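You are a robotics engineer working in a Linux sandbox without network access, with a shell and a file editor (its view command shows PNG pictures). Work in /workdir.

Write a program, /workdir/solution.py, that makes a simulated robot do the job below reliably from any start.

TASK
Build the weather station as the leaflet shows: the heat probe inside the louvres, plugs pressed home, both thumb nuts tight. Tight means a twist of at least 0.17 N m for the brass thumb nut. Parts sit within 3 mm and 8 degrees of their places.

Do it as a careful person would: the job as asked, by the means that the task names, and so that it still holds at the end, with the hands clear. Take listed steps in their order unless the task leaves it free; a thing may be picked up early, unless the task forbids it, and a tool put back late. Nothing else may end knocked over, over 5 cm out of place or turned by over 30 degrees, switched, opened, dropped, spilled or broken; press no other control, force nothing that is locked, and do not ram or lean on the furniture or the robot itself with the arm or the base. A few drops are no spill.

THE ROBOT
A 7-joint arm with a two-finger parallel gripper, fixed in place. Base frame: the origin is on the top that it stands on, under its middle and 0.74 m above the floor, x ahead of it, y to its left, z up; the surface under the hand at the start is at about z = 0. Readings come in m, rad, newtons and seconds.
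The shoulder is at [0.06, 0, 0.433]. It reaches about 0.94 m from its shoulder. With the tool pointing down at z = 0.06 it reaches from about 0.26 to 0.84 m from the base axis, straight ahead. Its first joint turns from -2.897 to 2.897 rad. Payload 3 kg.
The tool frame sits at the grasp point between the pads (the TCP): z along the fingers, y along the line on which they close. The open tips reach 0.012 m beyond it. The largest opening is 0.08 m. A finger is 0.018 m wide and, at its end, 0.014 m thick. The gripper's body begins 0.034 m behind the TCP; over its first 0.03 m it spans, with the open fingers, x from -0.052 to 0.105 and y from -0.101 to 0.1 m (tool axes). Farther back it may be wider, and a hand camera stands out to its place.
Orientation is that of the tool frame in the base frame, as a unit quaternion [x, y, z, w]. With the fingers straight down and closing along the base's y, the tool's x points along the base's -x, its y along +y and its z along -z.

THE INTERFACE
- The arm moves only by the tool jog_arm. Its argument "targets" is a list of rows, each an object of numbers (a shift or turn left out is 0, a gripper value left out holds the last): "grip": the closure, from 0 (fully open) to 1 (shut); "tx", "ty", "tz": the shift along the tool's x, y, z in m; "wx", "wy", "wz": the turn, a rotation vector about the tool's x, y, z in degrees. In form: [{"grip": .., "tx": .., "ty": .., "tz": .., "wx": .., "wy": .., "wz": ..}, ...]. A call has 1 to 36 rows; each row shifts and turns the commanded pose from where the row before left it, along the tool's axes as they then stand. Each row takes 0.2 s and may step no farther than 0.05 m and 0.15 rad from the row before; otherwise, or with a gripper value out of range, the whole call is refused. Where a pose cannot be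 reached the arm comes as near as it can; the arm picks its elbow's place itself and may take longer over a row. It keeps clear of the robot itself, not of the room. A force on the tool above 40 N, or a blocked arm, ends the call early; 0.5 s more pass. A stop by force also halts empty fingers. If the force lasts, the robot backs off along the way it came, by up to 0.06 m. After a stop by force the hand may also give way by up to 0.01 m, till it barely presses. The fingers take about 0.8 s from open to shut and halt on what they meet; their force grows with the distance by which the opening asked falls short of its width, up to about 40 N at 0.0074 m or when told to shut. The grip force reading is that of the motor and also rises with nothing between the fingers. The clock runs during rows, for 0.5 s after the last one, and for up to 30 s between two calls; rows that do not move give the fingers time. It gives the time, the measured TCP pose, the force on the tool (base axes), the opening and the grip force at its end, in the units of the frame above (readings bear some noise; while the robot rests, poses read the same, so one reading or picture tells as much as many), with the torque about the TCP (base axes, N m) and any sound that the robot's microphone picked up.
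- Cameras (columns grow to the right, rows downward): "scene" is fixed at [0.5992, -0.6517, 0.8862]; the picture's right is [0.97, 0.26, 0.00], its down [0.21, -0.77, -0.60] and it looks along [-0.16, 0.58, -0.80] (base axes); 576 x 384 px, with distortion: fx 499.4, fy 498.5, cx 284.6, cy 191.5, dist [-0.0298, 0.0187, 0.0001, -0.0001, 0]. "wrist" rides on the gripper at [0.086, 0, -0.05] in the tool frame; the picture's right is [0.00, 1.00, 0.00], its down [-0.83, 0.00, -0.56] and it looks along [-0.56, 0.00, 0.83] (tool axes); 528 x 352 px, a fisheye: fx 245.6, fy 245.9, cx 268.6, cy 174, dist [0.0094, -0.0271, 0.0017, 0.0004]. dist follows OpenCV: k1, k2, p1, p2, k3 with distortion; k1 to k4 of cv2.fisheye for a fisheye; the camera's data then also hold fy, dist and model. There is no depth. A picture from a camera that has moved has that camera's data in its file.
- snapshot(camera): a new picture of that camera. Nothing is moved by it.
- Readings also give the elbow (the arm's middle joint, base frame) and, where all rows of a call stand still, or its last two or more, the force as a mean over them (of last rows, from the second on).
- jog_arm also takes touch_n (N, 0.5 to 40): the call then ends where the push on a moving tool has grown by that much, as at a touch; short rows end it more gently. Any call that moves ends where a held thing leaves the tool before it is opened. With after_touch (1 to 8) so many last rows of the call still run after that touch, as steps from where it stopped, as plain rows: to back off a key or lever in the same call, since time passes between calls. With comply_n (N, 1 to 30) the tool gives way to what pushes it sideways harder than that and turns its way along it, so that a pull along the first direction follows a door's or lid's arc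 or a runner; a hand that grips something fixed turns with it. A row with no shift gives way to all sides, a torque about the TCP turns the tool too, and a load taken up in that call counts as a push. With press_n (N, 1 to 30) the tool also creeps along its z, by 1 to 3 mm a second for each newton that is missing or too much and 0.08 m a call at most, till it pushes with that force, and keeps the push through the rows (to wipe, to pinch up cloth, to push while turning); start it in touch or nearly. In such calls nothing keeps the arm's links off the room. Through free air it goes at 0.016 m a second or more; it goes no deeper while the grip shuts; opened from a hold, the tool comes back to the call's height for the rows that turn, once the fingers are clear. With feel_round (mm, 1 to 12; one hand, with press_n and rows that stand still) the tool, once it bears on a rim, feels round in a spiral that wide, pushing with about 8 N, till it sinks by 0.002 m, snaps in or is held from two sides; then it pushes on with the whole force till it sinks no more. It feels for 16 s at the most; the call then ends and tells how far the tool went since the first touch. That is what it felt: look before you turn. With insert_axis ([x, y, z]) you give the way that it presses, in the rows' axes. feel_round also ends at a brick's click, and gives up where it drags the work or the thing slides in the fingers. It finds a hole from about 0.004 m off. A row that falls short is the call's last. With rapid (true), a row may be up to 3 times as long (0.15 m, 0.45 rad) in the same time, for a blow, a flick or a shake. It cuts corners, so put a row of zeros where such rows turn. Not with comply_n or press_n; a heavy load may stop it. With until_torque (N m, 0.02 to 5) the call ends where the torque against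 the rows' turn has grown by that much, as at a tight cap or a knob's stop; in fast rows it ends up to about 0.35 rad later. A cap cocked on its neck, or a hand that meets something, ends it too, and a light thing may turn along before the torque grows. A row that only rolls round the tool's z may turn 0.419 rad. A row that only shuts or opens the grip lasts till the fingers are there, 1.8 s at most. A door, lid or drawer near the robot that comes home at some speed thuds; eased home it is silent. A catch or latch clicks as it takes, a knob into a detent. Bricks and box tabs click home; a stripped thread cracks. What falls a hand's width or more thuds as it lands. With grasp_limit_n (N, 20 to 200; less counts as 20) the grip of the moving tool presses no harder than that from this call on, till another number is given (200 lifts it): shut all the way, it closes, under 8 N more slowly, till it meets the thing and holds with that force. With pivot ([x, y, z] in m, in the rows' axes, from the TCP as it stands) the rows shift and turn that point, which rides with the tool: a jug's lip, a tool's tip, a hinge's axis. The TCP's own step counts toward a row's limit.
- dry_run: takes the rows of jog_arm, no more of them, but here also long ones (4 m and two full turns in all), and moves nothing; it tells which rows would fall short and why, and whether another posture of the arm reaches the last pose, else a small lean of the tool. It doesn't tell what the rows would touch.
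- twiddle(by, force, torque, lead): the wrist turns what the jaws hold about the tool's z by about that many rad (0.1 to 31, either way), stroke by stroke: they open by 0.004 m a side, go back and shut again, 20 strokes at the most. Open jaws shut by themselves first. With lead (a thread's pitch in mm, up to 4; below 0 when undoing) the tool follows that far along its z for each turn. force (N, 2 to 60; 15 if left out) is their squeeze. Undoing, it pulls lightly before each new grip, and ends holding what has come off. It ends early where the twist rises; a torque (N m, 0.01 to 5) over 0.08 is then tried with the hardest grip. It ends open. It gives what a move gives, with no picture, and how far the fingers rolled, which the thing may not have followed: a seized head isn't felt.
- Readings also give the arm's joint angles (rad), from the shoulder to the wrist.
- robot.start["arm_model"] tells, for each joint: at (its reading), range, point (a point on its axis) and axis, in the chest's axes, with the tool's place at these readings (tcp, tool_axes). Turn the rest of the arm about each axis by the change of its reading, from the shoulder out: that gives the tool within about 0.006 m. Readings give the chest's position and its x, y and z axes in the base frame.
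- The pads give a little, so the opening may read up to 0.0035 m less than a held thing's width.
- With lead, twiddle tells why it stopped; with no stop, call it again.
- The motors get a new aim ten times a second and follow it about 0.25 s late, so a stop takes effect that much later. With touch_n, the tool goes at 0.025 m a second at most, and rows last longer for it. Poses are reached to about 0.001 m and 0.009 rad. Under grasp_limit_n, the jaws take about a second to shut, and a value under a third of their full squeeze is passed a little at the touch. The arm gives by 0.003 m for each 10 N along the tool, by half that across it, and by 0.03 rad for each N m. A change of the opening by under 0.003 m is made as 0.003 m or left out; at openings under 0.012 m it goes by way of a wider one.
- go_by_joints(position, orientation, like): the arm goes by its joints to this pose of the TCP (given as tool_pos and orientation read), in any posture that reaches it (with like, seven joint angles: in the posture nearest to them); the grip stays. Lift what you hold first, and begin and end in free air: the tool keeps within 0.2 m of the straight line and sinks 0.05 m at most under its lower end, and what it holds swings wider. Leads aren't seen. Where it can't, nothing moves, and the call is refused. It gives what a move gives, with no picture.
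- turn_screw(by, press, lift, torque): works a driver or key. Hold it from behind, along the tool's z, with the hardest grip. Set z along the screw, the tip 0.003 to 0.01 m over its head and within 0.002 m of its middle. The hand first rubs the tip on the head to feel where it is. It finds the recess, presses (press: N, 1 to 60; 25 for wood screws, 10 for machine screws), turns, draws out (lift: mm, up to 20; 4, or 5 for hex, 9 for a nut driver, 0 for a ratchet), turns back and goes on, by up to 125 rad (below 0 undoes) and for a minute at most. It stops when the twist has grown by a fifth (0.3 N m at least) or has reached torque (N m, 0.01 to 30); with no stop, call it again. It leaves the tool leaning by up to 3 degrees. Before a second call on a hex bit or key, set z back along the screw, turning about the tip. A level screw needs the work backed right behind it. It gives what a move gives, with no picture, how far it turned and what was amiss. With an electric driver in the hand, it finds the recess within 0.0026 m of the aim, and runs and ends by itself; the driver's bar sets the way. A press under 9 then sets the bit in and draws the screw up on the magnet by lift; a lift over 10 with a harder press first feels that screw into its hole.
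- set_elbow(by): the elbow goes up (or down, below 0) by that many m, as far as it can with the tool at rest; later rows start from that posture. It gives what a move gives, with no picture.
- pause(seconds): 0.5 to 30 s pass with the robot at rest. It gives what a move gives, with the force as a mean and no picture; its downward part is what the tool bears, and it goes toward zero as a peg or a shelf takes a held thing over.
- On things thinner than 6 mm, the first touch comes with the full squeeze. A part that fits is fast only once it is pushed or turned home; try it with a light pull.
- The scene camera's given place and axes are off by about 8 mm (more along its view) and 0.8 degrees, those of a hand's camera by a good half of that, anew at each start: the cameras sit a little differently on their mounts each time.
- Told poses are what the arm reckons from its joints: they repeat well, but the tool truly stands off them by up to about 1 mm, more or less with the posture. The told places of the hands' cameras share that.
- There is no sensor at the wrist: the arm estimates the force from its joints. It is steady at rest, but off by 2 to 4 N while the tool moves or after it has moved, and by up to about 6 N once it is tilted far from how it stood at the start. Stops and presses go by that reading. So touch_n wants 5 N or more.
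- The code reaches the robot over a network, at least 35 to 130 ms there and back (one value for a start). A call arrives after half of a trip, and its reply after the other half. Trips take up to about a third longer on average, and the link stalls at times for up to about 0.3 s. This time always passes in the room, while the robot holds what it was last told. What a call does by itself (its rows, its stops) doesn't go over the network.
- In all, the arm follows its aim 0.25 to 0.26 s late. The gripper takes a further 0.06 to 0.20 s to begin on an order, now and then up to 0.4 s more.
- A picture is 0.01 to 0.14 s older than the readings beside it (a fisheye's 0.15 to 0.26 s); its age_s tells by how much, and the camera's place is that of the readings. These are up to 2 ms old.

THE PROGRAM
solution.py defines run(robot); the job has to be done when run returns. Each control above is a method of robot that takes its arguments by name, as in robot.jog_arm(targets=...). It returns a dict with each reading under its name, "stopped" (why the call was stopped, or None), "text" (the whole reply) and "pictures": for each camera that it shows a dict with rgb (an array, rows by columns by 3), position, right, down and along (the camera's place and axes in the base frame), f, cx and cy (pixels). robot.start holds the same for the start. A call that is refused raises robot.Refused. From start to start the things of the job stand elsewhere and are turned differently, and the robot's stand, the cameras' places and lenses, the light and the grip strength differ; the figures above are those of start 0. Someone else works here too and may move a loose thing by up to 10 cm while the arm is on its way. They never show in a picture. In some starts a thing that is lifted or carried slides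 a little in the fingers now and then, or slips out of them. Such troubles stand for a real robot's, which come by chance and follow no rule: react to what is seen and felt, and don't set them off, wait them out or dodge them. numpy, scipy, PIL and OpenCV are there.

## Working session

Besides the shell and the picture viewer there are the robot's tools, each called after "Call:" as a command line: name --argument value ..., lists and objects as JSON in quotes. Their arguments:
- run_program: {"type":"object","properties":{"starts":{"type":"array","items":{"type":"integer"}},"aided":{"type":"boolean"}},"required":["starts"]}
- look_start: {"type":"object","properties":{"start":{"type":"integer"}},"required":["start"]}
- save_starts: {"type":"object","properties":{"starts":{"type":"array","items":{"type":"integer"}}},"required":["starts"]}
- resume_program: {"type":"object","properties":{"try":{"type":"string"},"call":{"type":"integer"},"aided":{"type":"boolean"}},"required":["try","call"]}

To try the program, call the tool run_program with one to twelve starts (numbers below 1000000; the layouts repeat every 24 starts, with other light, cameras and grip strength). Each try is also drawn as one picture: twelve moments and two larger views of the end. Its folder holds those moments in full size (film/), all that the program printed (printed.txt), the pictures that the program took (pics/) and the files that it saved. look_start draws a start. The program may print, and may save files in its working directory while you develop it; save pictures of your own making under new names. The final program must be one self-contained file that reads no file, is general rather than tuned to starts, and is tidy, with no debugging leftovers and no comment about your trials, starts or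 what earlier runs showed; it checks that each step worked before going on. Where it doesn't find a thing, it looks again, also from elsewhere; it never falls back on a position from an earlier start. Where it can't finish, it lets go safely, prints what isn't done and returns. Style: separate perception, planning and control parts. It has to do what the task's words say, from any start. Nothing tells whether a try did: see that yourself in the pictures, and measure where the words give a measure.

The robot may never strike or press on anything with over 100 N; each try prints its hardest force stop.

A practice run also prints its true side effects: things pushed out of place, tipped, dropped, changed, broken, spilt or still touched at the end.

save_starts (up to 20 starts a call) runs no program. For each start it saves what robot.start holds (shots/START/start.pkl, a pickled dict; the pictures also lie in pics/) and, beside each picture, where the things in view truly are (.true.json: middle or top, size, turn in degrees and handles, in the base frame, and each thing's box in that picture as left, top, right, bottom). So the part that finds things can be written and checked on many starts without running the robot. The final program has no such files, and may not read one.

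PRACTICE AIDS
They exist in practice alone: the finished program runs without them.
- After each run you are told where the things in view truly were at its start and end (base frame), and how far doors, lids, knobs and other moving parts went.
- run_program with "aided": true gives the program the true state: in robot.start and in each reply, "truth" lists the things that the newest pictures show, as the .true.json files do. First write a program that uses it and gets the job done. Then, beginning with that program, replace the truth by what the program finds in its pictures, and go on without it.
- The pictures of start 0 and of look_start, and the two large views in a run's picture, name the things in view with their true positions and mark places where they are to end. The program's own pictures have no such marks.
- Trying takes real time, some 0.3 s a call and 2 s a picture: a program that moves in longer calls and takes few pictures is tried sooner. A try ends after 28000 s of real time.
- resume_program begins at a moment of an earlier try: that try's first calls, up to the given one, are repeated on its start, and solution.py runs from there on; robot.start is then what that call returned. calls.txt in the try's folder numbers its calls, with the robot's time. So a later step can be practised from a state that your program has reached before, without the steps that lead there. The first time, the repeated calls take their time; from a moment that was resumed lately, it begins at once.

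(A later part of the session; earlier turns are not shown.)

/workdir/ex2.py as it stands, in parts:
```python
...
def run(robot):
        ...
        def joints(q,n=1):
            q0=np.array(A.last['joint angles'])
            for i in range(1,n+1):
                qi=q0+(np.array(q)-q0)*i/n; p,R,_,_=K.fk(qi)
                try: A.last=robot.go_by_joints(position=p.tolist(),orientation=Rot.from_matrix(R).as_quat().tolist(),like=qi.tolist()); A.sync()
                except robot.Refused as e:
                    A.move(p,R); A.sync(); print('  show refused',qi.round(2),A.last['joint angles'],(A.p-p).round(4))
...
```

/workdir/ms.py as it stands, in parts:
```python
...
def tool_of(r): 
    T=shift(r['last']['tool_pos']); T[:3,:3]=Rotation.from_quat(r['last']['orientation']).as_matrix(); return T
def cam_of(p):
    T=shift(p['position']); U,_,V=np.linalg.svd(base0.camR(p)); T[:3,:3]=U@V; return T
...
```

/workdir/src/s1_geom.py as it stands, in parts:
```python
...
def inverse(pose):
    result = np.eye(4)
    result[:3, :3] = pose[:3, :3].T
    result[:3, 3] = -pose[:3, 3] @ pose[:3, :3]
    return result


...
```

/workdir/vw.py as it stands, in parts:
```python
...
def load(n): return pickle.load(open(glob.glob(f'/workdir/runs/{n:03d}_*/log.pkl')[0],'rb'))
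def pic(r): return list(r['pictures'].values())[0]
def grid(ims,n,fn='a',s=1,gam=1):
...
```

```bash
cd /workdir && cat pm.py && cat ms.py && cat base0.py && cat vw.py tr.py
```

```text
# parametric models for measuring
exec(open('/workdir/src/s1_geom.py').read())
ALONG_X=turn(Y*np.pi/2)
def sniffer(tip=1.8,tl=3,pd=4,pl=10,d=19,h=19.3,d2=17.5,h2=24.5,d3=14,top=27):
    return Shape([turned('steel',(0,tip),(tl,pd),(pl,pd),corners=12),turned('orange',(pl,d),(h,d)),turned('steel',(h,d2),(h2,d2),(top,d3))])
def probe(tip=2,tl=3,pd=4,pl=9,d=14,h=45,d2=10,h2=61,d3=8,top=63):
    return Shape([turned('steel',(0,tip),(tl,pd),(pl,pd),corners=12),turned('red',(pl,d),(h,d)),turned('beige',(h,d2),(h2,d2),(top,d3))])
def aerial(tip=2.5,tl=3,pd=4.5,pl=10,d=13,h=35,d2=8,h2=39,d3=6,top=83):
    return Shape([turned('brass',(0,tip),(tl,pd),(pl,pd),corners=12),turned('black',(pl,d),(h,d),(h2,d2)),turned('black',(h2,d2),(top,d3))])
def radio(bw=3,bl=16,bt=1.5,ch=1.5,pl=6,h=7.6,w=18,l=26,cw=16.5,cl=18,top=16):
    return Shape([tapered('brass',(0,bt,bl-bw+bt),(ch,bw,bl),(pl,bw,bl)),box('blue',w,l,pl,h,radius=1.5),box('steel',cw,cl,h,top)])
def logger(bw=4,bl=24,bt=2,ch=2,pl=8,kw=27,kl=50,h=15,h2=16.6,w=28,l=52,sw=9,sl=22,top=23.6,hw=3.3,hl=16.3,cy=18.5,cw=11,cl=8,chh=18.4):
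    return Shape([tapered('brass',(0,bt,bl-bw+bt),(ch,bw,bl),(pl,bw,bl)),box('black',kw,kl,pl,h),box('green',w,l,h,h2,radius=2),box('black',sw,sl,h2,top)]+[box('black',cw,cl,h2,chh,(0,y)) for y in(-cy,cy)],[oblong(hw,hl,top)])
def nut(bd=13,h=4,d=24.4,top=14,hd=6):
    return Shape([turned('brass',(0,bd),(h,bd)),turned('brass',(h,d),(top,d))],[circle(hd,top,corners=12),circle(hd,0,corners=12)[::-1]])
def cell(w=28,l=44,top=22,r=2):
    a=np.linspace(0.15,np.pi/2,4); lv=[(r-r*np.cos(t),r-r*np.sin(t)) for t in a]; lv+= [(top-z,i) for z,i in lv[::-1]]
    return Shape([Solid('purple',[oblong(w-2*i,l-2*i,z,radius=r-i) for z,i in lv])])
def louvre(fx=36,fl=14,fw=28,h=4,l=100,w=56,r=7,h2=12,l2=90,w2=46,r2=5,top=15,wl=40,ww=22,hd=6,hx=36):
    rims=[oblong(wl,ww,top),oblong(wl,ww,h)[::-1]]+[c for x in(-hx,hx) for c in (circle(hd,top,(x,0),12),circle(hd,0,(x,0),12)[::-1])]
    return Shape([box('white',fl,fw,0,h,(x,0)) for x in(-fx,fx)]+[box('white',l,w,h,h2,radius=r),box('white',l2,w2,h2,top,radius=r2)],rims,2*MM)
def roof(fx=36,fl=14,fw=28,h=4,l=100,w=56,r=7,h2=12,l2=90,w2=46,r2=5,h3=15,s=20,top=29,sh=8.3,hd=7,hx=36):
    rims=[oblong(sh,sh,top)]+[c for x in(-hx,hx) for c in (circle(hd,h3,(x,0),12),circle(hd,0,(x,0),12)[::-1])]
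    return Shape([box('white',fl,fw,0,h,(x,0)) for x in(-fx,fx)]+[box('white',l,w,h,h2,radius=r),box('white',l2,w2,h2,h3,radius=r2),box('black',s,s,h3,top)],rims,2*MM)
def solar(pw=8,pt=6,ch=1.5,pl=12,s=14,w=52,l=42,t=7,zc=38.5,yc=0,ang=30):
    return Shape([tapered('black',(0,pt,pt),(ch,pw,pw),(pl,pw,pw)),box('black',s,s,pl,zc),box('navy',w,l,-t/2,t/2,pose=shift(0,yc,zc)@turn(X*ang*DEG))])
def cross(pw=8,pt=6,ch=1.5,pl=12,s=14,h=37,h2=47,l=108,w=14,px=46,pd=4,h3=56,tip=2,top=59):
    return Shape([tapered('black',(0,pt,pt),(ch,pw,pw),(pl,pw,pw)),box('black',s,s,pl,h),box('black',l,w,h,h2)]+[turned('steel',(h2,pd),(h3,pd),(top,tip),at=(x,0),corners=12) for x in(-px,px)])
def vane(d=16,h=30,d2=13,top=32,z=13,sd=3.2,n0=16,n1=23,n2=31,nd=9,t0=18,t1=40,th0=5,th1=23,tt=1.5,hd=4.6):
    up=shift(0,0,z)
    return Shape([turned('yellow',(0,d),(h,d),(top,d2)),turned('yellow',(-t0,sd),(n0,sd),corners=8,pose=up@ALONG_X),turned('steel',(n0,nd),(n1,nd),(n2,0.5),corners=12,pose=up@ALONG_X),
      Solid('yellow',[oblong(th1,tt,-t1),oblong(th0,tt,-t0)],up@ALONG_X)],[circle(hd,0,corners=12)[::-1]])
def cups(d=16,h=30,d2=13,top=32,z=12,sd=3.2,R=29,cd=18,off=0,hd=4.6):
    S=[turned('black',(0,d),(h,d),(top,d2))]
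    for k in range(3):
        arm=turn(Z*k*120*DEG)@shift(0,0,z)
        S.append(turned('black',(d/2-1,sd),(R-cd/2+1,sd),corners=8,pose=arm@ALONG_X))
        S.append(turned('black',*[(cd/2*np.sin(t),cd*np.cos(t)) for t in np.radians([0,20,40,60,80])],corners=16,pose=arm@shift(R,off,0)@turn(X*SGN*np.pi/2)))
    return Shape(S,[circle(hd,0,corners=12)[::-1]])
SGN=-1
def base(x0=-62.5,x1=147,y0=-55,y1=55,t=7,ps=16,ph=18,sx=0,sy=-43,ss=14,sh=17,lx=80,ly=-20,lw=14,ll=36,lh=17,ax=76,ay=40,as_=14,ah=19,ox=122,oy=36,os_=18,oh=21,tx=122,ty=-24,tw=33,tl=49,tt=1.6,th=14,rx=35,bl=14,bw=28,bh=19,rd=5,rh=119,rt=123,rtd=2.5,hd=4,ahd=4.8,ohw=8.3,lhw=4.3,lhl=24.3):
    S=[box('slate',x1-x0,y1-y0,0,t,((x0+x1)/2,(y0+y1)/2),8),box('black',ps,ps,t,ph),box('white',ss,ss,t,sh,(sx,sy)),box('white',lw,ll,t,lh,(lx,ly)),box('brass',as_,as_,t,ah,(ax,ay)),box('black',os_,os_,t,oh,(ox,oy))]
    for s in(-1,1):
        S+=[box('black',tt,tl,t,th,(tx+s*(tw-tt)/2,ty)),box('black',tw,tt,t,th,(tx,ty+s*(tl-tt)/2)),box('slate',bl,bw,t,bh,(s*rx,0)),turned('steel',(bh,rd),(rh,rd),(rt,rtd),at=(s*rx,0),corners=12)]
    return Shape(S,[circle(hd,ph,corners=12),circle(hd,sh,(sx,sy),12),circle(ahd,ah,(ax,ay),12),oblong(ohw,ohw,oh,(ox,oy)),oblong(lhw,lhl,lh,(lx,ly))],2.5*MM)

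def fingers(gap,z0=-9.5,z1=8,z2=12,w0=21,w1=20,w2=13,t=10.5,i=0,b0=16,b2=14.5,z3=-30,d0=6,d3=16,b3=26,w3=23,z4=-24,i4=8,w4=16):
    S=[];g=gap*500
    for s in(-1,1):
        ring=lambda z,w,a,b:oblong(w,b-a,z,(0,s*(g+(a+b)/2)))
        S.append(Solid('black',[ring(z0,w0,i,t),ring(z1,w1,i,t),ring(z2,w2,i,t)]))
        S.append(Solid('grey',[ring(z0,w0,t,b0),ring(z1,w1,t,b0+(b2-b0)*(z1-z0)/(z2-z0)),ring(z2,w2,t,b2)]))
        S.append(Solid('grey',[ring(z3,w3,d3,b3),ring(z0,w0,d0,b0)]))
        S.append(Solid('grey',[ring(-42,w3,d3,b3),ring(z3,w3,d3,b3)]))
        S.append(Solid('grey',[ring(-42,w4,i4,d3),ring(z4,w4,i4,d3)]))
    return Shape(S)
from pm import *
from vw import *
import base0, inspect
def tool_of(r): 
    T=shift(r['last']['tool_pos']); T[:3,:3]=Rotation.from_quat(r['last']['orientation']).as_matrix(); return T
def cam_of(p):
    T=shift(p['position']); U,_,V=np.linalg.svd(base0.camR(p)); T[:3,:3]=U@V; return T
def pix(p,c): return base0.proj({**p,'position':np.zeros(3),'right':X,'down':Y,'along':Z},c)
def hand(gap):
    S=[]
    g=gap*500
    for s in(-1,1):
        ring=lambda z,w,a,b:oblong(w,b-a,z,(0,s*(g+(a+b)/2)))
        S.append(Solid('x',[ring(-11,21,-0.7,16),ring(12,19,-0.7,15)]))
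        S.append(Solid('x',[ring(-38,24,10,29),ring(-24,23,10,26),ring(-11,21,8,16)]))
    S.append(box('x',46,204,-110,-37))
    return Shape(S)
def visible(shape,C,occ=()):
    """C: shape in camera frame"""
    m=shape.marks; eye=inverse(C)[:3,3]
    f=np.einsum('nij,nj->ni',m['normals'],unit(eye-m['point']))
    sil=(f[:,0]>0)!=(f[:,1]>0); i=np.flatnonzero(sil|(m['sharp']&(f.min(1)>0.1)))
    i=i[~shape.hides(eye,m['point'][i]+unit(m['normals'][i].sum(1))*0.05*MM)]
    for s,T in occ:
        Ti=inverse(T); i=i[~s.hides(Ti[:3,3],apply(Ti@C,m['point'][i]),-1*MM if s.solids[0].paint=='x' else 0.7*MM)]
    return i
def measure(p,shape,C,i,rng):
    m=shape.marks; P=apply(C,m['point'][i]); uv=pix(p,P); t=pix(p,apply(C,m['point'][i]+m['span'][i]))-uv
    ln=norm(t); t=unit(t); n=np.c_[-t[:,1],t[:,0]]
    if 'f32' not in p: p['f32']=cv2.GaussianBlur(p['rgb'].astype(np.float32),(0,0),0.6)
    s=np.arange(-rng-1.5,rng+1.51,0.5); pr=0
    for k in(-1.2,0,1.2):
        q=(uv[:,None]+s[None,:,None]*n[:,None]+k*t[:,None]).astype(np.float32)
        pr=pr+cv2.remap(p['f32'],q[...,0],q[...,1],cv2.INTER_CUBIC)/3
    dd=pr[:,2:]-pr[:,:-2]; g=norm(dd); s=s[2:-2]
    a,b,c=g[:,:-2],g[:,1:-1],g[:,2:]; pk=(b>=a)&(b>c)
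    sc=pk*b/(b+10)*np.exp(-0.5*(s/(0.6*rng))**2); j=sc.argmax(1); k=np.arange(len(j))
    a,b,c=a[k,j],b[k,j],c[k,j]; off=s[j]+0.25*(c-a)/np.maximum(2*b-a-c,1e-6)
    H,W=p['rgb'].shape[:2]
    w=pk[k,j]*(b>3)*b**2/(b**2+64)*np.minimum(ln/3,1)*(uv[:,0]>4)*(uv[:,1]>4)*(uv[:,0]<W-5)*(uv[:,1]<H-5)
    measure.pol=np.sign(dd[k,j+1].sum(1))
    return uv+np.where(w>0,off,0)[:,None]*n,n,w
def overlay(p,shape,C,occ=(),size=360,pad=12,flip=True):
    i=visible(shape,C,occ); uv=pix(p,apply(C,shape.marks['point'][i])); al=pix(p,apply(C,shape.corners))
    H,W=p['rgb'].shape[:2]; al=np.clip(al,0,[W,H])
    c=(al.min(0)+al.max(0))/2; s=size/((al.max(0)-al.min(0)).max()+2*pad)*(-1 if flip else 1)
    M=np.array([[s,0,size/2-s*c[0]],[0,s,size/2-s*c[1]]]); im=cv2.warpAffine(p['rgb'],M,(size,size),flags=cv2.INTER_CUBIC)
    im=(255*(im/255.)**0.7).astype(np.uint8)
    for q in uv*s+M[:,2]: cv2.circle(im,(int(q[0]*8),int(q[1]*8)),7,(0,255,255),-1,cv2.LINE_AA,3)
    return im
def solve(x,x0,sig,model,items,ranges,verbose=False):
    """x: dict name->array. model(x)->dict of shapes by key; items: list of (pic,key,Cfun(x),occfun(x),deps)"""
    names=[k for k in x]; o=np.cumsum([0]+[len(x[k]) for k in names]); ix={k:slice(o[i],o[i+1]) for i,k in enumerate(names)}
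    for rng in ranges:
        H=np.zeros((o[-1],o[-1])); g=np.zeros(o[-1]); ends={}; shapes={}; st=[]
        for key in set(it[1] for it in items):
            shapes[key]=model(key,x.get(key)); E0=shapes[key].edges[0][:,:2]
            if key in x: ends[key]=[(model(key,x[key]+0.01*e).edges[0][:,:2]-E0)/0.01 if s_>1e-3 else E0*0 for e,s_ in zip(np.eye(len(x[key])),sig[key])]
        for p,key,Cf,of,deps in items:
            S=shapes[key]; C=Cf(x); i=visible(S,C,of(x))
            if len(i)==0: continue
            m,n,w=measure(p,S,C,i,rng); P=S.marks['point'][i]
            res=lambda C,P:np.sum(n*(pix(p,apply(C,P))-m),1); r=res(C,P); J=np.zeros((len(r),o[-1]))
            for d in deps:
                for k in range(len(x[d])):
                    y=dict(x); y[d]=x[d].copy(); y[d][k]+=1e-5; J[:,ix[d].start+k]=(res(Cf(y),P)-r)/1e-5
            for k,D in enumerate(ends.get(key,[])):
                D=D[S.marks['edge'][i]]; sh=S.marks['share'][i][:,None]
                J[:,ix[key].start+k]=(res(C,P+0.01*(D[:,0]*(1-sh)+D[:,1]*sh))-r)/0.01
            st.append(np.c_[r,w,measure.pol]); w=w/(1+(r/(0.2*rng))**2)/0.5**2
            H+=J.T@(J*w[:,None]); g+=J.T@(w*r)
        for k in names:
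            iv=1/np.asarray(sig[k],float)**2; H[ix[k],ix[k]]+=np.diag(iv); g[ix[k]]+=iv*(x[k]-x0[k])
        d=-np.linalg.solve(H,g)
        for k in names: x[k]=x[k]+d[ix[k]]
        st=np.vstack(st); st=st[st[:,1]>0.3]
        if verbose: print(rng,len(st),'med',np.median(np.abs(st[:,0])).round(3),'polbias',np.median(st[:,0]*st[:,2]).round(3))
    sd=np.sqrt(np.diag(np.linalg.inv(H))); return {k:sd[ix[k]] for k in names}
def defaults(f): return {k:v.default for k,v in inspect.signature(f).parameters.items()}
def T6(v): return shift(v[:3])@turn(v[3:])
import numpy as np, cv2, pickle, os
from scipy.spatial.transform import Rotation as Rot
def unit(v): v=np.asarray(v,float); return v/np.linalg.norm(v)
def Rz(a): return Rot.from_rotvec([0,0,a]).as_matrix()
def Rv(v): return Rot.from_rotvec(v).as_matrix()
DOWN=np.diag([-1.,1,-1])
def camR(p): return np.array([p['right'],p['down'],p['along']]).T
def ray(p,uv):
    uv=np.asarray(uv,float).reshape(-1,1,2)
    K=np.array([[p['f'],0,p['cx']],[0,p['fy'],p['cy']],[0,0,1]])
    if p['model']=='fisheye': n=cv2.fisheye.undistortPoints(uv,K,np.array(p['dist']))
    else: n=cv2.undistortPoints(uv,K,np.array(p['dist']))
    n=n.reshape(-1,2); d=np.c_[n,np.ones(len(n))]@camR(p).T
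    return d/np.linalg.norm(d,axis=1)[:,None]
def hit(p,uv,z):
    d=ray(p,uv); o=np.array(p['position']); return o+d*((z-o[2])/d[:,2])[:,None]
CAM_P=np.array([0.086,0,-0.05]); CAM_R=np.array([[0,1,0],[-0.8268,0,-0.5626],[-0.5626,0,0.8268]]).T
class Arm:
    def __init__(s,robot):
        s.r=robot; s.last=robot.start; s.sync(); s.n=0; s.log=[]
    def meas(s): return np.array(s.last['tool_pos']),Rot.from_quat(s.last['orientation']).as_matrix()
    def sync(s): s.p,s.R=s.meas()
    def rows(s,p,R,step=0.045,turn=0.14,p0=None,R0=None):
        p0=s.p if p0 is None else p0; R0=s.R if R0 is None else R0
        w=Rot.from_matrix(R0.T@R).as_rotvec(); d=np.asarray(p)-p0
        n=max(1,int(np.ceil(max(np.linalg.norm(d)/step,np.linalg.norm(w)/turn))))
        out=[]
        for i in range(n):
            t=(R0@Rv(w*i/n)).T@d/n; ww=np.degrees(w/n)
            out.append(dict(tx=t[0],ty=t[1],tz=t[2],wx=ww[0],wy=ww[1],wz=ww[2]))
        return [{k:float(v) for k,v in r.items()} for r in out]
    def move(s,p,R=None,step=0.045,turn=0.14,**kw):
        R=s.R if R is None else R
        rows=s.rows(p,R,step,turn)
        for i in range(0,len(rows),36):
            s.last=s.r.jog_arm(targets=rows[i:i+36],**kw)
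            if s.last['stopped']:
                print('STOP',s.last['stopped']); s.sync(); return False
        s.p,s.R=np.array(p,float),R
        return True
    def grip(s,g,**kw):
        s.last=s.r.jog_arm(targets=[dict(grip=float(g))],**kw); return s.last
    def snap(s,cam='wrist',tag=''):
        r=s.r.snapshot(camera=cam); r['tag']=tag; r['last']={k:v for k,v in s.last.items() if k not in('pictures','truth')}; r['cmd']=(s.p,s.R); s.log.append(r); return r
    def save(s): pickle.dump(s.log,open('log.pkl','wb'))
def view_pose(target,az,el,dist):
    """camera looks at target, heading az, pitched down el."""
    a=np.array([np.cos(az)*np.cos(el),np.sin(az)*np.cos(el),-np.sin(el)])
    right=np.array([-np.sin(az),np.cos(az),0]); down=np.cross(a,right)
    R=np.array([right,down,a]).T@CAM_R.T
    U,_,V=np.linalg.svd(R); R=U@V
    return np.asarray(target)-a*dist-R@CAM_P,R
def proj(p,X):
    c=(np.asarray(X,float)-p['position'])@camR(p)
    r=np.hypot(c[...,0],c[...,1]); k=p['dist']
    if p['model']=='fisheye':
        t=np.arctan2(r,c[...,2]); s=t*(1+k[0]*t**2+k[1]*t**4+k[2]*t**6+k[3]*t**8)/np.maximum(r,1e-12)
    else:
        q=(r/c[...,2])**2; s=(1+k[0]*q+k[1]*q*q)/c[...,2]
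    return np.stack([p['cx']+p['f']*s*c[...,0],p['cy']+p['fy']*s*c[...,1]],-1)
class Kin:
    def __init__(s,start):
        m=start['arm_model']; s.at=np.array(m['at']); s.lim=np.array(m['range']); o=np.array(start['chest position'])
        s.pt=np.array(m['point'])+o; s.ax=np.array([unit(a) for a in m['axis']]); s.tcp=np.array(m['tcp'])+o
        U,_,V=np.linalg.svd(np.array(m['tool_axes']).T); s.R=U@V
    def fk(s,q):
        R=np.eye(3); t=np.zeros(3); P=[];A=[]
        for i in range(7):
            P.append(R@s.pt[i]+t); A.append(R@s.ax[i])
            r=cv2.Rodrigues(s.ax[i]*(q[i]-s.at[i]))[0]; t=t+R@(s.pt[i]-r@s.pt[i]); R=R@r
        return R@s.tcp+t,R@s.R,np.array(P),np.array(A)
    def ik(s,p,R,q,n=80,margin=0.15):
        q=np.array(q,float)
        for _ in range(n):
            pp,RR,P,A=s.fk(q); e=np.r_[p-pp,0.3*cv2.Rodrigues(R@RR.T)[0].ravel()]
            if np.linalg.norm(e)<1e-4: break
            J=np.r_[np.cross(A,pp-P).T,0.3*A.T]
            d=J.T@np.linalg.solve(J@J.T+1e-3*np.eye(6),e); q=np.clip(q+d*min(1,0.3/np.abs(d).max()),s.lim[:,0]+margin,s.lim[:,1]-margin)
        return q,np.linalg.norm(e)
import cv2,numpy as np,pickle,glob
def load(n): return pickle.load(open(glob.glob(f'/workdir/runs/{n:03d}_*/log.pkl')[0],'rb'))
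def pic(r): return list(r['pictures'].values())[0]
def grid(ims,n,fn='a',s=1,gam=1):
    h=max(i.shape[0] for i in ims); w=max(i.shape[1] for i in ims)
    ims=[np.pad(i,((0,h-i.shape[0]),(0,w-i.shape[1]),(0,0))) for i in ims]
    while len(ims)%n: ims.append(ims[0]*0)
    g=np.vstack([np.hstack(ims[i:i+n]) for i in range(0,len(ims),n)])
    if gam!=1: g=(255*(g/255.)**gam).astype(np.uint8)
    if s!=1: g=cv2.resize(g,None,fx=s,fy=s,interpolation=cv2.INTER_CUBIC if s>1 else cv2.INTER_AREA)
    cv2.imwrite(f'/workdir/v/{fn}.png',g[:,:,::-1])
import json,collections
def truth(i):
    d={}
    for c in('scene','wrist'):
        for t in json.load(open(f'/workdir/shots/{i}/pics/000_{c}.true.json'))['things']:
            d[(t['name'],tuple(t.get('centre',t.get('top',[]))))]=t
    return list(d.values())
if __name__=='__main__':
    by=collections.defaultdict(list)
    for i in list(range(26))+[48]:
        for t in truth(i): by[t['name']].append((i,t))
    for n,l in by.items():
        print(n,len(l),set(tuple(t['size']) for i,t in l), set(k for i,t in l for k in t))
        print('  '+' '.join(f"{i}:{t['tilt']}/{int(t['foot_top_z'][0]*1000)}-{int(t['foot_top_z'][1]*1000)}" for i,t in l))
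```

View /workdir/start0/pics/000_scene.png

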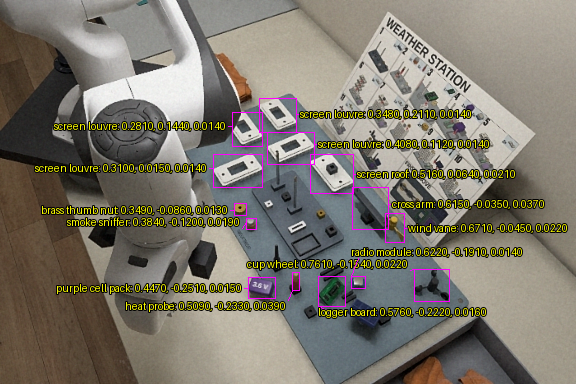

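View /workdir/start0/pics/000_wrist.png

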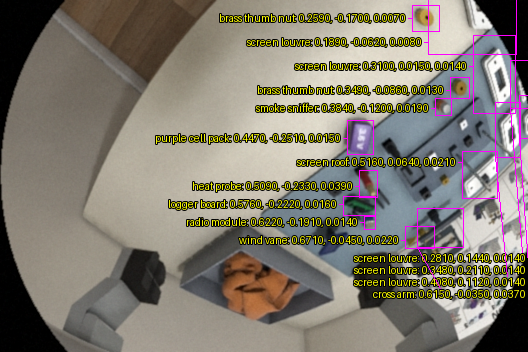

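```bash
cd /workdir && cat > t.py <<'E'
from vw import *
import pickle
for c in ('scene','wrist'):
    ims=[]
    for i in range(24):
        s=pickle.load(open(f'shots/{i}/start.pkl','rb'))
        im=s['pictures'][c]['rgb'].copy(); cv2.putText(im,str(i),(5,30),0,1,(255,0,0),2); ims.append(im)
        if c=='scene': print(i,np.round(s['tool_pos'],2),np.round(s['orientation'],2),np.round(s['chest position'],3),np.round(s['joint angles'],2))
    grid(ims,4,c,0.7)
print(s['arm_model']); print(s.keys()); print({k:v for k,v in s['pictures']['scene'].items() if k!='rgb'})
E
python t.py
```

```text
0 [ 0.38 -0.39  0.28] [-0.  1. -0.  0.] [-0.    -0.     0.433] [-0.82  0.1  -0.05  2.38  0.01  0.66 -0.88]
1 [0.32 0.37 0.3 ] [0. 1. 0. 0.] [-0.     0.     0.433] [ 0.9  -0.09  0.06  2.55  0.01  0.68  0.96]
2 [ 0.44 -0.17  0.3 ] [0. 1. 0. 0.] [-0.    -0.     0.433] [-0.42 -0.18 -0.    2.66 -0.    0.67 -0.42]
3 [0.51 0.08 0.25] [0. 1. 0. 0.] [-0.     0.     0.433] [ 0.17  0.07  0.01  2.54 -0.    0.54  0.18]
4 [0.44 0.11 0.32] [ 0.  1.  0. -0.] [-0.     0.     0.433] [ 0.26 -0.27  0.01  2.69  0.01  0.72  0.28]
5 [0.49 0.17 0.34] [0. 1. 0. 0.] [ 0.    -0.     0.433] [ 0.31 -0.13  0.05  2.47  0.01  0.81  0.36]
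6 [0.26 0.33 0.3 ] [0. 1. 0. 0.] [0.    0.    0.433] [ 0.99 -0.29  0.04  2.75  0.02  0.67  1.01]
7 [ 0.39 -0.2   0.26] [-0.  1. -0.  0.] [-0.    -0.     0.433] [-0.54 -0.15 -0.    2.78 -0.    0.51 -0.54]
8 [ 0.12 -0.42  0.28] [-0.  1.  0.  0.] [ 0.    -0.     0.433] [-1.41 -0.1  -0.01  2.63 -0.    0.61 -1.43]
9 [0.52 0.2  0.28] [0. 1. 0. 0.] [ 0.    -0.     0.433] [ 0.39  0.1   0.03  2.38 -0.    0.66  0.42]
10 [0.39 0.28 0.25] [0. 1. 0. 0.] [-0.    -0.     0.433] [0.69 0.   0.01 2.6  0.   0.54 0.7 ]
11 [0.51 0.08 0.3 ] [0. 1. 0. 0.] [-0.     0.     0.433] [ 0.14 -0.06  0.04  2.51  0.    0.69  0.18]
12 [0.5  0.07 0.25] [ 0.  1.  0. -0.] [-0.     0.     0.433] [0.15 0.04 0.   2.57 0.   0.54 0.16]
13 [0.4  0.39 0.27] [0. 1. 0. 0.] [ 0.    -0.     0.433] [ 0.81  0.16  0.03  2.34 -0.01  0.64  0.86]
14 [ 0.45 -0.22  0.3 ] [ 0.  1. -0.  0.] [0.    0.    0.433] [-0.5  -0.09 -0.01  2.54 -0.    0.69 -0.51]
15 [-0.07 -0.45  0.29] [0. 1. 0. 0.] [ 0.    -0.     0.433] [-1.86  0.    0.    2.48  0.    0.65 -1.86]
16 [0.45 0.17 0.28] [ 0.  1.  0. -0.] [0.    0.    0.433] [ 0.35 -0.08  0.06  2.62  0.01  0.6   0.4 ]
17 [ 0.46 -0.17  0.31] [0. 1. 0. 0.] [0.    0.    0.433] [ 0.45 -0.25 -0.87  2.59 -0.29  0.73 -0.19]
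18 [0.52 0.21 0.32] [0. 1. 0. 0.] [ 0.    -0.     0.433] [0.42 0.02 0.01 2.35 0.   0.78 0.43]
19 [ 0.51 -0.09  0.31] [0. 1. 0. 0.] [ 0.    -0.     0.433] [ 0.64 -0.14 -0.84  2.52 -0.15  0.72 -0.08]
20 [ 0.49 -0.01  0.3 ] [-0.  1.  0.  0.] [-0.     0.     0.433] [ 0.08 -0.14 -0.1   2.63 -0.02  0.65 -0.01]
21 [0.22 0.43 0.3 ] [0. 1. 0. 0.] [-0.     0.     0.433] [ 1.19 -0.04  0.04  2.51  0.    0.68  1.22]
22 [0.46 0.16 0.27] [ 0.  1.  0. -0.] [-0.     0.     0.433] [ 0.34 -0.07  0.05  2.62  0.    0.59  0.38]
23 [0.48 0.02 0.27] [ 0.  1. -0.  0.] [0.    0.    0.433] [ 0.05 -0.08 -0.01  2.64 -0.    0.58  0.04]
{'at': [0.05428, -0.07924, -0.01484, 2.64051, -0.00454, 0.57805, 0.04538], 'range': [[-2.86234, 2.86234], [-1.72788, 1.72788], [-2.86234, 2.86234], [0.10472, 3.03687], [-2.86234, 2.86234], [-0.57596, 3.12414], [-3.64774, 2.07694]], 'point': [[0.06, 0.0, 0.0], [0.06, 0.0, 0.0], [0.035, -0.0014, 0.315], [0.1172, 0.0019, 0.3216], [0.3965, 0.0132, 0.0457], [0.3965, 0.0132, 0.0457], [0.4846, 0.0169, -0.0612]], 'axis': [[0.0, 0.0, 1.0], [-0.0543, 0.9985, 0.0], [-0.079, -0.0043, 0.9969], [-0.0395, 0.9992, 0.0012], [0.5478, 0.0226, -0.8363], [-0.0432, 0.9991, -0.0013], [0.0022, -0.0012, -1.0]], 'slides': [False, False, False, False, False, False, False], 'tcp': [0.4849, 0.0168, -0.1612], 'tool_axes': [[-1.0, 0.0022, -0.0022], [0.0022, 1.0, -0.0012], [0.0022, -0.0012, -1.0]]}
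dict_keys(['stopped', 'text', 'time_s', 'tool_pos', 'orientation', 'ft_force', 'moment', 'finger_gap', 'gripper_force', 'joint angles', 'elbow', 'chest position', 'chest axes', 'pictures', 'arm_model'])
{'position': array([ 1.0008, -0.0361,  0.8806]), 'right': array([0.4127, 0.9108, 0.    ]), 'down': array([ 0.7591, -0.344 , -0.5526]), 'along': array([-0.5033,  0.2281, -0.8334]), 'f': 498.5, 'cx': 284.6, 'cy': 191.5, 'fy': 497.7, 'dist': array([-0.0298,  0.0187,  0.0001, -0.0001,  0.    ]), 'model': 'radial', 'age_s': 0.031}
```

View /workdir/v/scene.png

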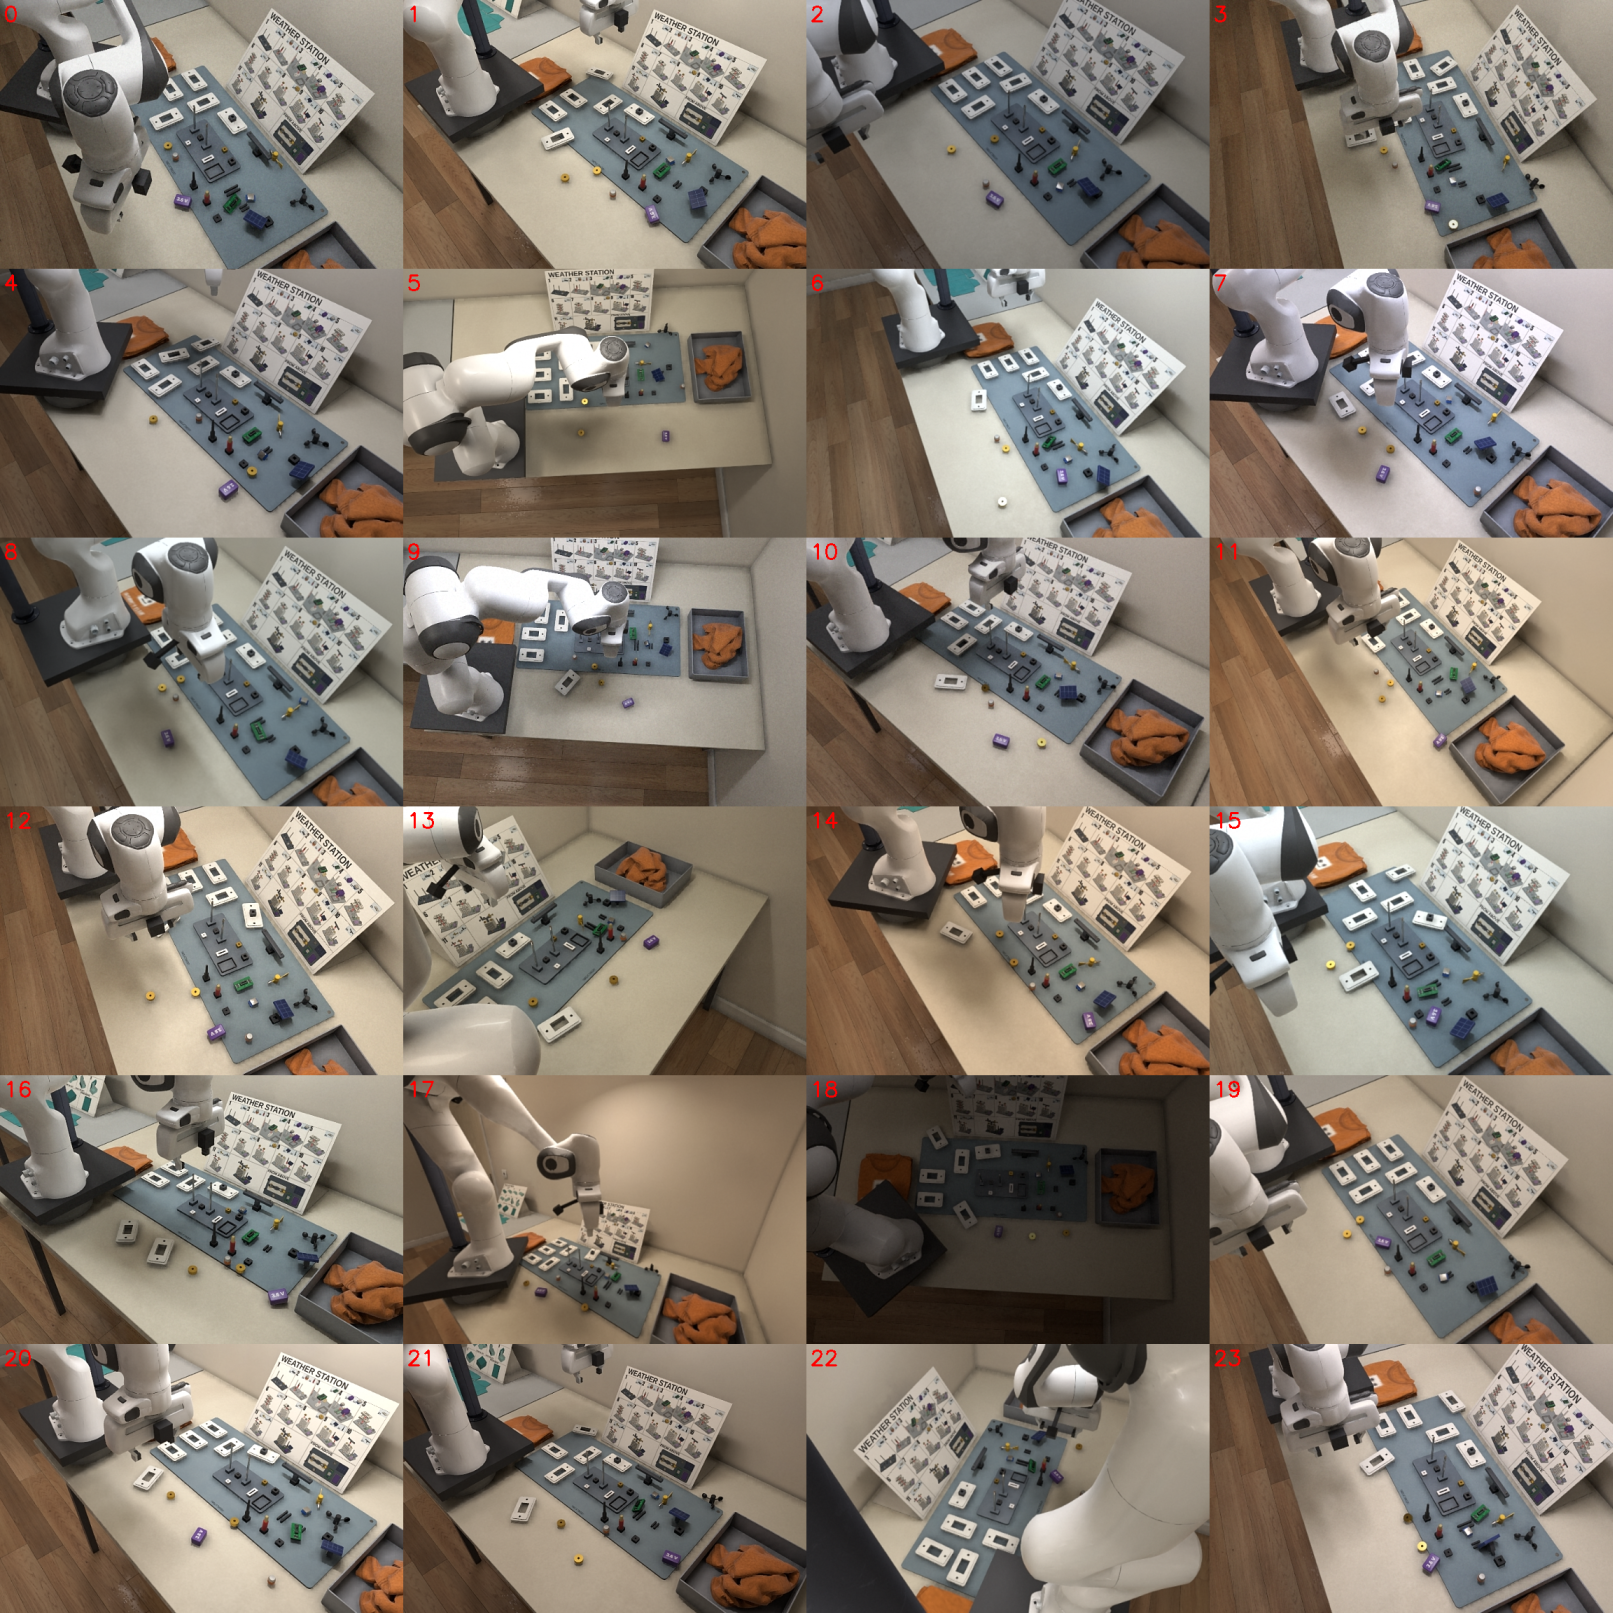

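View /workdir/v/wrist.png

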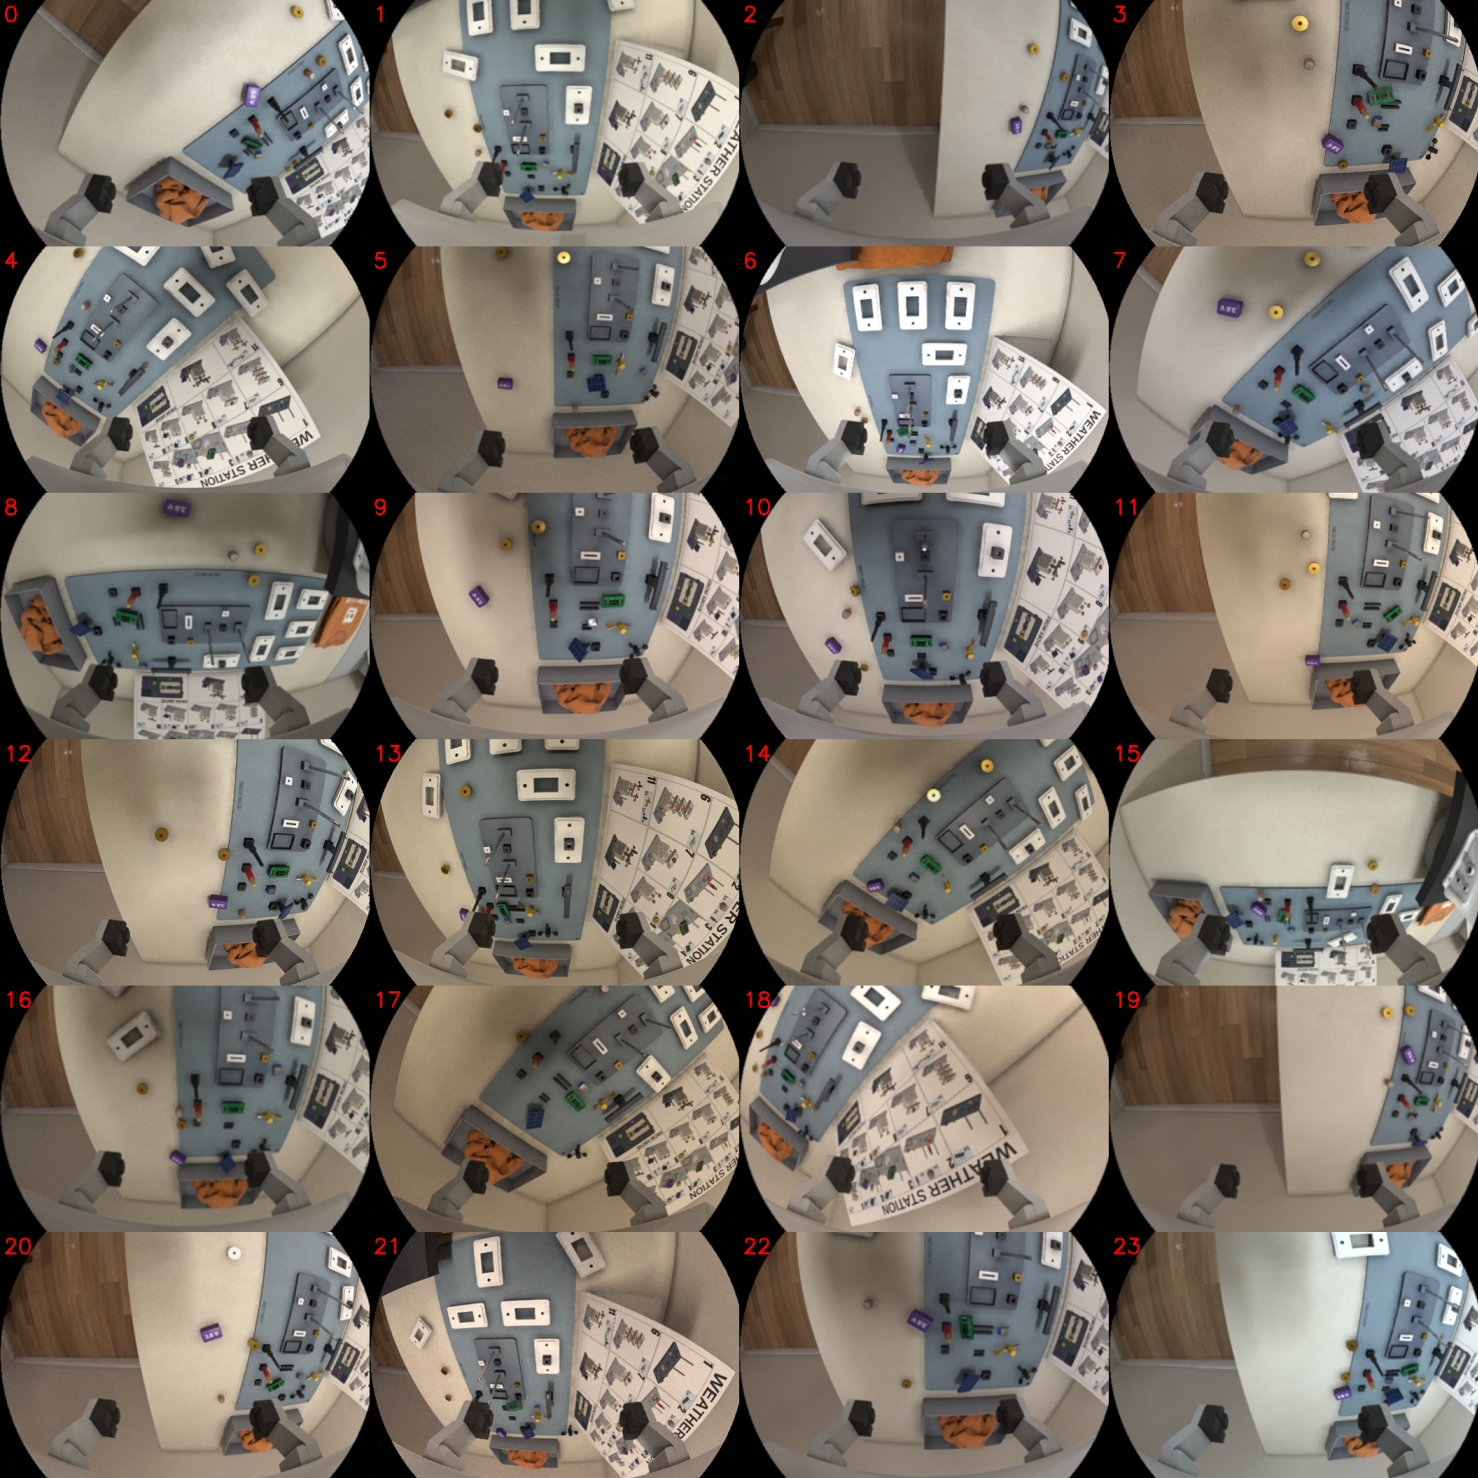

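```bash
cd /workdir && cat ex2.py | head -70; cat > t.py <<'E'
from ms import *
L=load(9)
ims=[]
for r in L:
    p=pic(r)
    if p['model']!='fisheye':
        T=tool_of(r); print(r['tag'],(inverse(T)@cam_of(p))[:3,3].round(3)); ims.append(p['rgb'])
grid(ims[:6],3,'a',1,0.7)
E
python t.py
```

```text
SPEC={'smoke sniffer':(None,.022,.019),'heat probe':(None,.04,.014),'logger board':(0,.02,.028),'purple cell pack':(0,.02,.028),'radio module':(0,.018,.018),'screen louvre':(90,.015,.056),'screen roof':(90,.015,.056),'brass thumb nut':(None,.014,.025),'solar panel':(0,.04,.052),'stub aerial':(None,.055,.013),'cross arm':(90,.042,.014),'wind vane':(90,.03,.016),'cup wheel':(None,.03,.014)}
def wrap(a,m=2*np.pi): return (a+m/2)%m-m/2
def brief(l): return ' '.join(f"{k}={l.get(k)}" for k in('time_s','tool_pos','ft_force','finger_gap','gripper_force','stopped'))
def run(robot):
    A=Arm(robot); T=robot.start['truth']
    hp=[t for t in T if t['name']=='heat probe'][0]; a=np.radians(hp['yaw']); o=np.array(hp['centre'])*[1,1,0]
    W=lambda q:o+Rz(a)@np.array(q)
    def go(p,R,**k): A.move(p,R,**k); A.sync(); A.move(p,R)
    try:
        c=W([-0.144,0.084,0.02])
        for az,el,d,dx in((90,56,.3,0.17),):
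            p,R=view_pose(c+Rz(a)@[dx,0,0.01],a+np.radians(az),np.radians(el),d); go(p,R); r=A.snap(tag='base'); print(az,el,p,brief(A.last))
            for t in r['truth']:
                if t['name'] not in [u['name'] for u in T]: T.append(t)
        print([t for t in T if t['name'] not in SPEC])
        K=Kin(robot.start); sc=robot.start['pictures']['scene']; al=unit(sc['along']); P=sc['position']+0.115*al
        rad=unit(P-[0.06,0,0.433]); zs=unit(np.cross(rad,al)); Rside=np.array([al,np.cross(zs,al),zs]).T
        def joints(q,n=1):
            q0=np.array(A.last['joint angles'])
            for i in range(1,n+1):
                qi=q0+(np.array(q)-q0)*i/n; p,R,_,_=K.fk(qi)
                try: A.last=robot.go_by_joints(position=p.tolist(),orientation=Rot.from_matrix(R).as_quat().tolist(),like=qi.tolist()); A.sync()
                except robot.Refused as e:
                    A.move(p,R); A.sync(); print('  show refused',qi.round(2),A.last['joint angles'],(A.p-p).round(4))
        def show(tag,far=0):
            q0=A.last['joint angles']; p0,R0=A.p,A.R; qs=[-1.03,-0.21,-0.56,1.75,1.9,2.39,-1.27]
            for i,R in enumerate([Rside,Rside@Rz(np.pi/2),Rside@Rv([0,-np.pi/5,0])@Rz(0.6),Rside@Rv([0,-np.pi/2.5,0])]):
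                q,e=K.ik(P-R[:,2]*0.012+al*far,R,qs); joints(q,3 if i==0 else 1); A.move(A.p); A.snap('scene',tag=tag+':show'); print('  show',e,A.last['finger_gap'])
                if tag=='empty' and i in(0,3):
                    for g in (0.5,0.75,1.0,0): 
                        A.grip(g); A.move(A.p)
                        if g>0.6: A.snap('scene',tag='fingers')
                        if i==0: A.snap(tag='fingers')
            if tag=='empty':
                for R in (Rside@Rz(np.pi/2),Rside):
                    q,e=K.ik(P+al*0.2+R[:,2]*0.08+rad*0.05,R,qs); joints(q); A.move(A.p); A.snap('scene',tag='hand')
            joints(qs); joints(q0,3); go(p0,R0)
        go(np.array([0.4,-0.3,0.3]),Rz(-0.3)@DOWN); show('empty')
        T.append(dict(name='stub aerial',centre=[0.462,-0.196,0.049],yaw=-45,tilt=0,foot_top_z=[0.007,0.09])); T.append(dict(name='solar panel',centre=[0.686,-0.197,0.032],yaw=140,tilt=0,foot_top_z=[0.006,0.058]))
        for name,(cl,h,w) in SPEC.items():
            ts=[t for t in T if t['name']==name and t['tilt']==0]
            t=min(ts,key=lambda t:abs(np.hypot(*t['centre'][:2])-0.45)); c=np.array(t['centre']); pref=np.arctan2(c[1],c[0]-0.06)+0.4
            az=pref if cl is None else pref+wrap(np.radians(t['yaw']+cl+90)-pref,np.pi)
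            R=Rz(az)@DOWN; g=np.array([c[0],c[1],t['foot_top_z'][0]+h])
            A.move(g*[1,1,0]+[0,0,0.2],R); A.grip(max(0,1-(w+0.018)/0.08))
            go(g+[0,0,0.06],R); A.snap(tag=name+':above')
            go(g,R,step=0.01); A.snap(tag=name+':open'); print(name,g,brief(A.last))
            A.grip(1,grasp_limit_n=200); A.move(g); print('  ',brief(A.last)); A.snap(tag=name+':shut')
            A.move(g+[0,0,0.03],step=0.005); go(g*[1,1,0]+[0,0,0.28],R); A.snap(tag=name+':held'); print('  ',brief(A.last))
            show(name,0.03 if w>0.05 or name=='cross arm' else 0)
            A.move(g+[0,0,0.03]); A.move(g+[0,0,0.0],step=0.004,touch_n=8); print('  ',brief(A.last))
            A.grip(max(0,1-(w+0.018)/0.08)); A.move(A.p+[0,0,0.06],step=0.02); A.move(g*[1,1,0]+[0,0,0.2])
    finally: A.save()
empty:show [-0.115 -0.     0.012]
fingers [-0.115 -0.     0.012]
fingers [-0.115 -0.     0.012]
empty:show [0.    0.115 0.013]
empty:show [-0.077  0.052  0.08 ]
empty:show [-0.036 -0.     0.121]
fingers [-0.036 -0.     0.121]
fingers [-0.036 -0.     0.121]
hand [ 0.027  0.273 -0.081]
hand [-0.274  0.027 -0.079]
smoke sniffer:show [-0.115 -0.     0.013]
smoke sniffer:show [-0.     0.115  0.012]
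smoke sniffer:show [-0.076  0.054  0.079]
smoke sniffer:show [-0.035  0.     0.121]
heat probe:show [-0.115  0.     0.013]
heat probe:show [-0.001  0.115  0.012]
heat probe:show [-0.076  0.053  0.079]
heat probe:show [-0.036  0.     0.121]
logger board:show [-0.115  0.     0.013]
logger board:show [0.    0.115 0.012]
logger board:show [-0.077  0.052  0.079]
logger board:show [-0.036  0.001  0.121]
purple cell pack:show [-0.115 -0.     0.012]
purple cell pack:show [0.    0.115 0.012]
purple cell pack:show [-0.077  0.054  0.08 ]
purple cell pack:show [-0.036 -0.     0.121]
radio module:show [-0.115 -0.     0.012]
radio module:show [-0.001  0.115  0.012]
radio module:show [-0.076  0.053  0.079]
radio module:show [-0.036 -0.001  0.122]
screen louvre:show [-0.145  0.     0.012]
screen louvre:show [0.001 0.145 0.012]
screen louvre:show [-0.096  0.068  0.097]
screen louvre:show [-0.046 -0.     0.15 ]
screen roof:show [-0.145 -0.001  0.012]
screen roof:show [0.001 0.145 0.012]
screen roof:show [-0.096  0.068  0.097]
screen roof:show [-0.045  0.001  0.15 ]
brass thumb nut:show [-0.115  0.     0.012]
brass thumb nut:show [0.001 0.115 0.013]
brass thumb nut:show [-0.077  0.053  0.08 ]
brass thumb nut:show [-0.036  0.     0.121]
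solar panel:show [-0.145  0.     0.012]
solar panel:show [-0.     0.146  0.013]
solar panel:show [-0.097  0.068  0.097]
solar panel:show [-0.045  0.     0.149]
stub aerial:show [-0.116 -0.     0.012]
stub aerial:show [-0.001  0.116  0.011]
stub aerial:show [-0.076  0.053  0.079]
stub aerial:show [-0.036  0.     0.121]
cross arm:show [-0.145  0.     0.012]
cross arm:show [-0.     0.146  0.011]
cross arm:show [-0.096  0.068  0.098]
cross arm:show [-0.045 -0.     0.15 ]
wind vane:show [-0.115  0.     0.012]
wind vane:show [-0.     0.116  0.012]
wind vane:show [-0.077  0.053  0.08 ]
wind vane:show [-0.035  0.     0.121]
cup wheel:show [-0.115  0.     0.012]
cup wheel:show [-0.001  0.115  0.012]
cup wheel:show [-0.077  0.054  0.079]
cup wheel:show [-0.036  0.     0.121]
```

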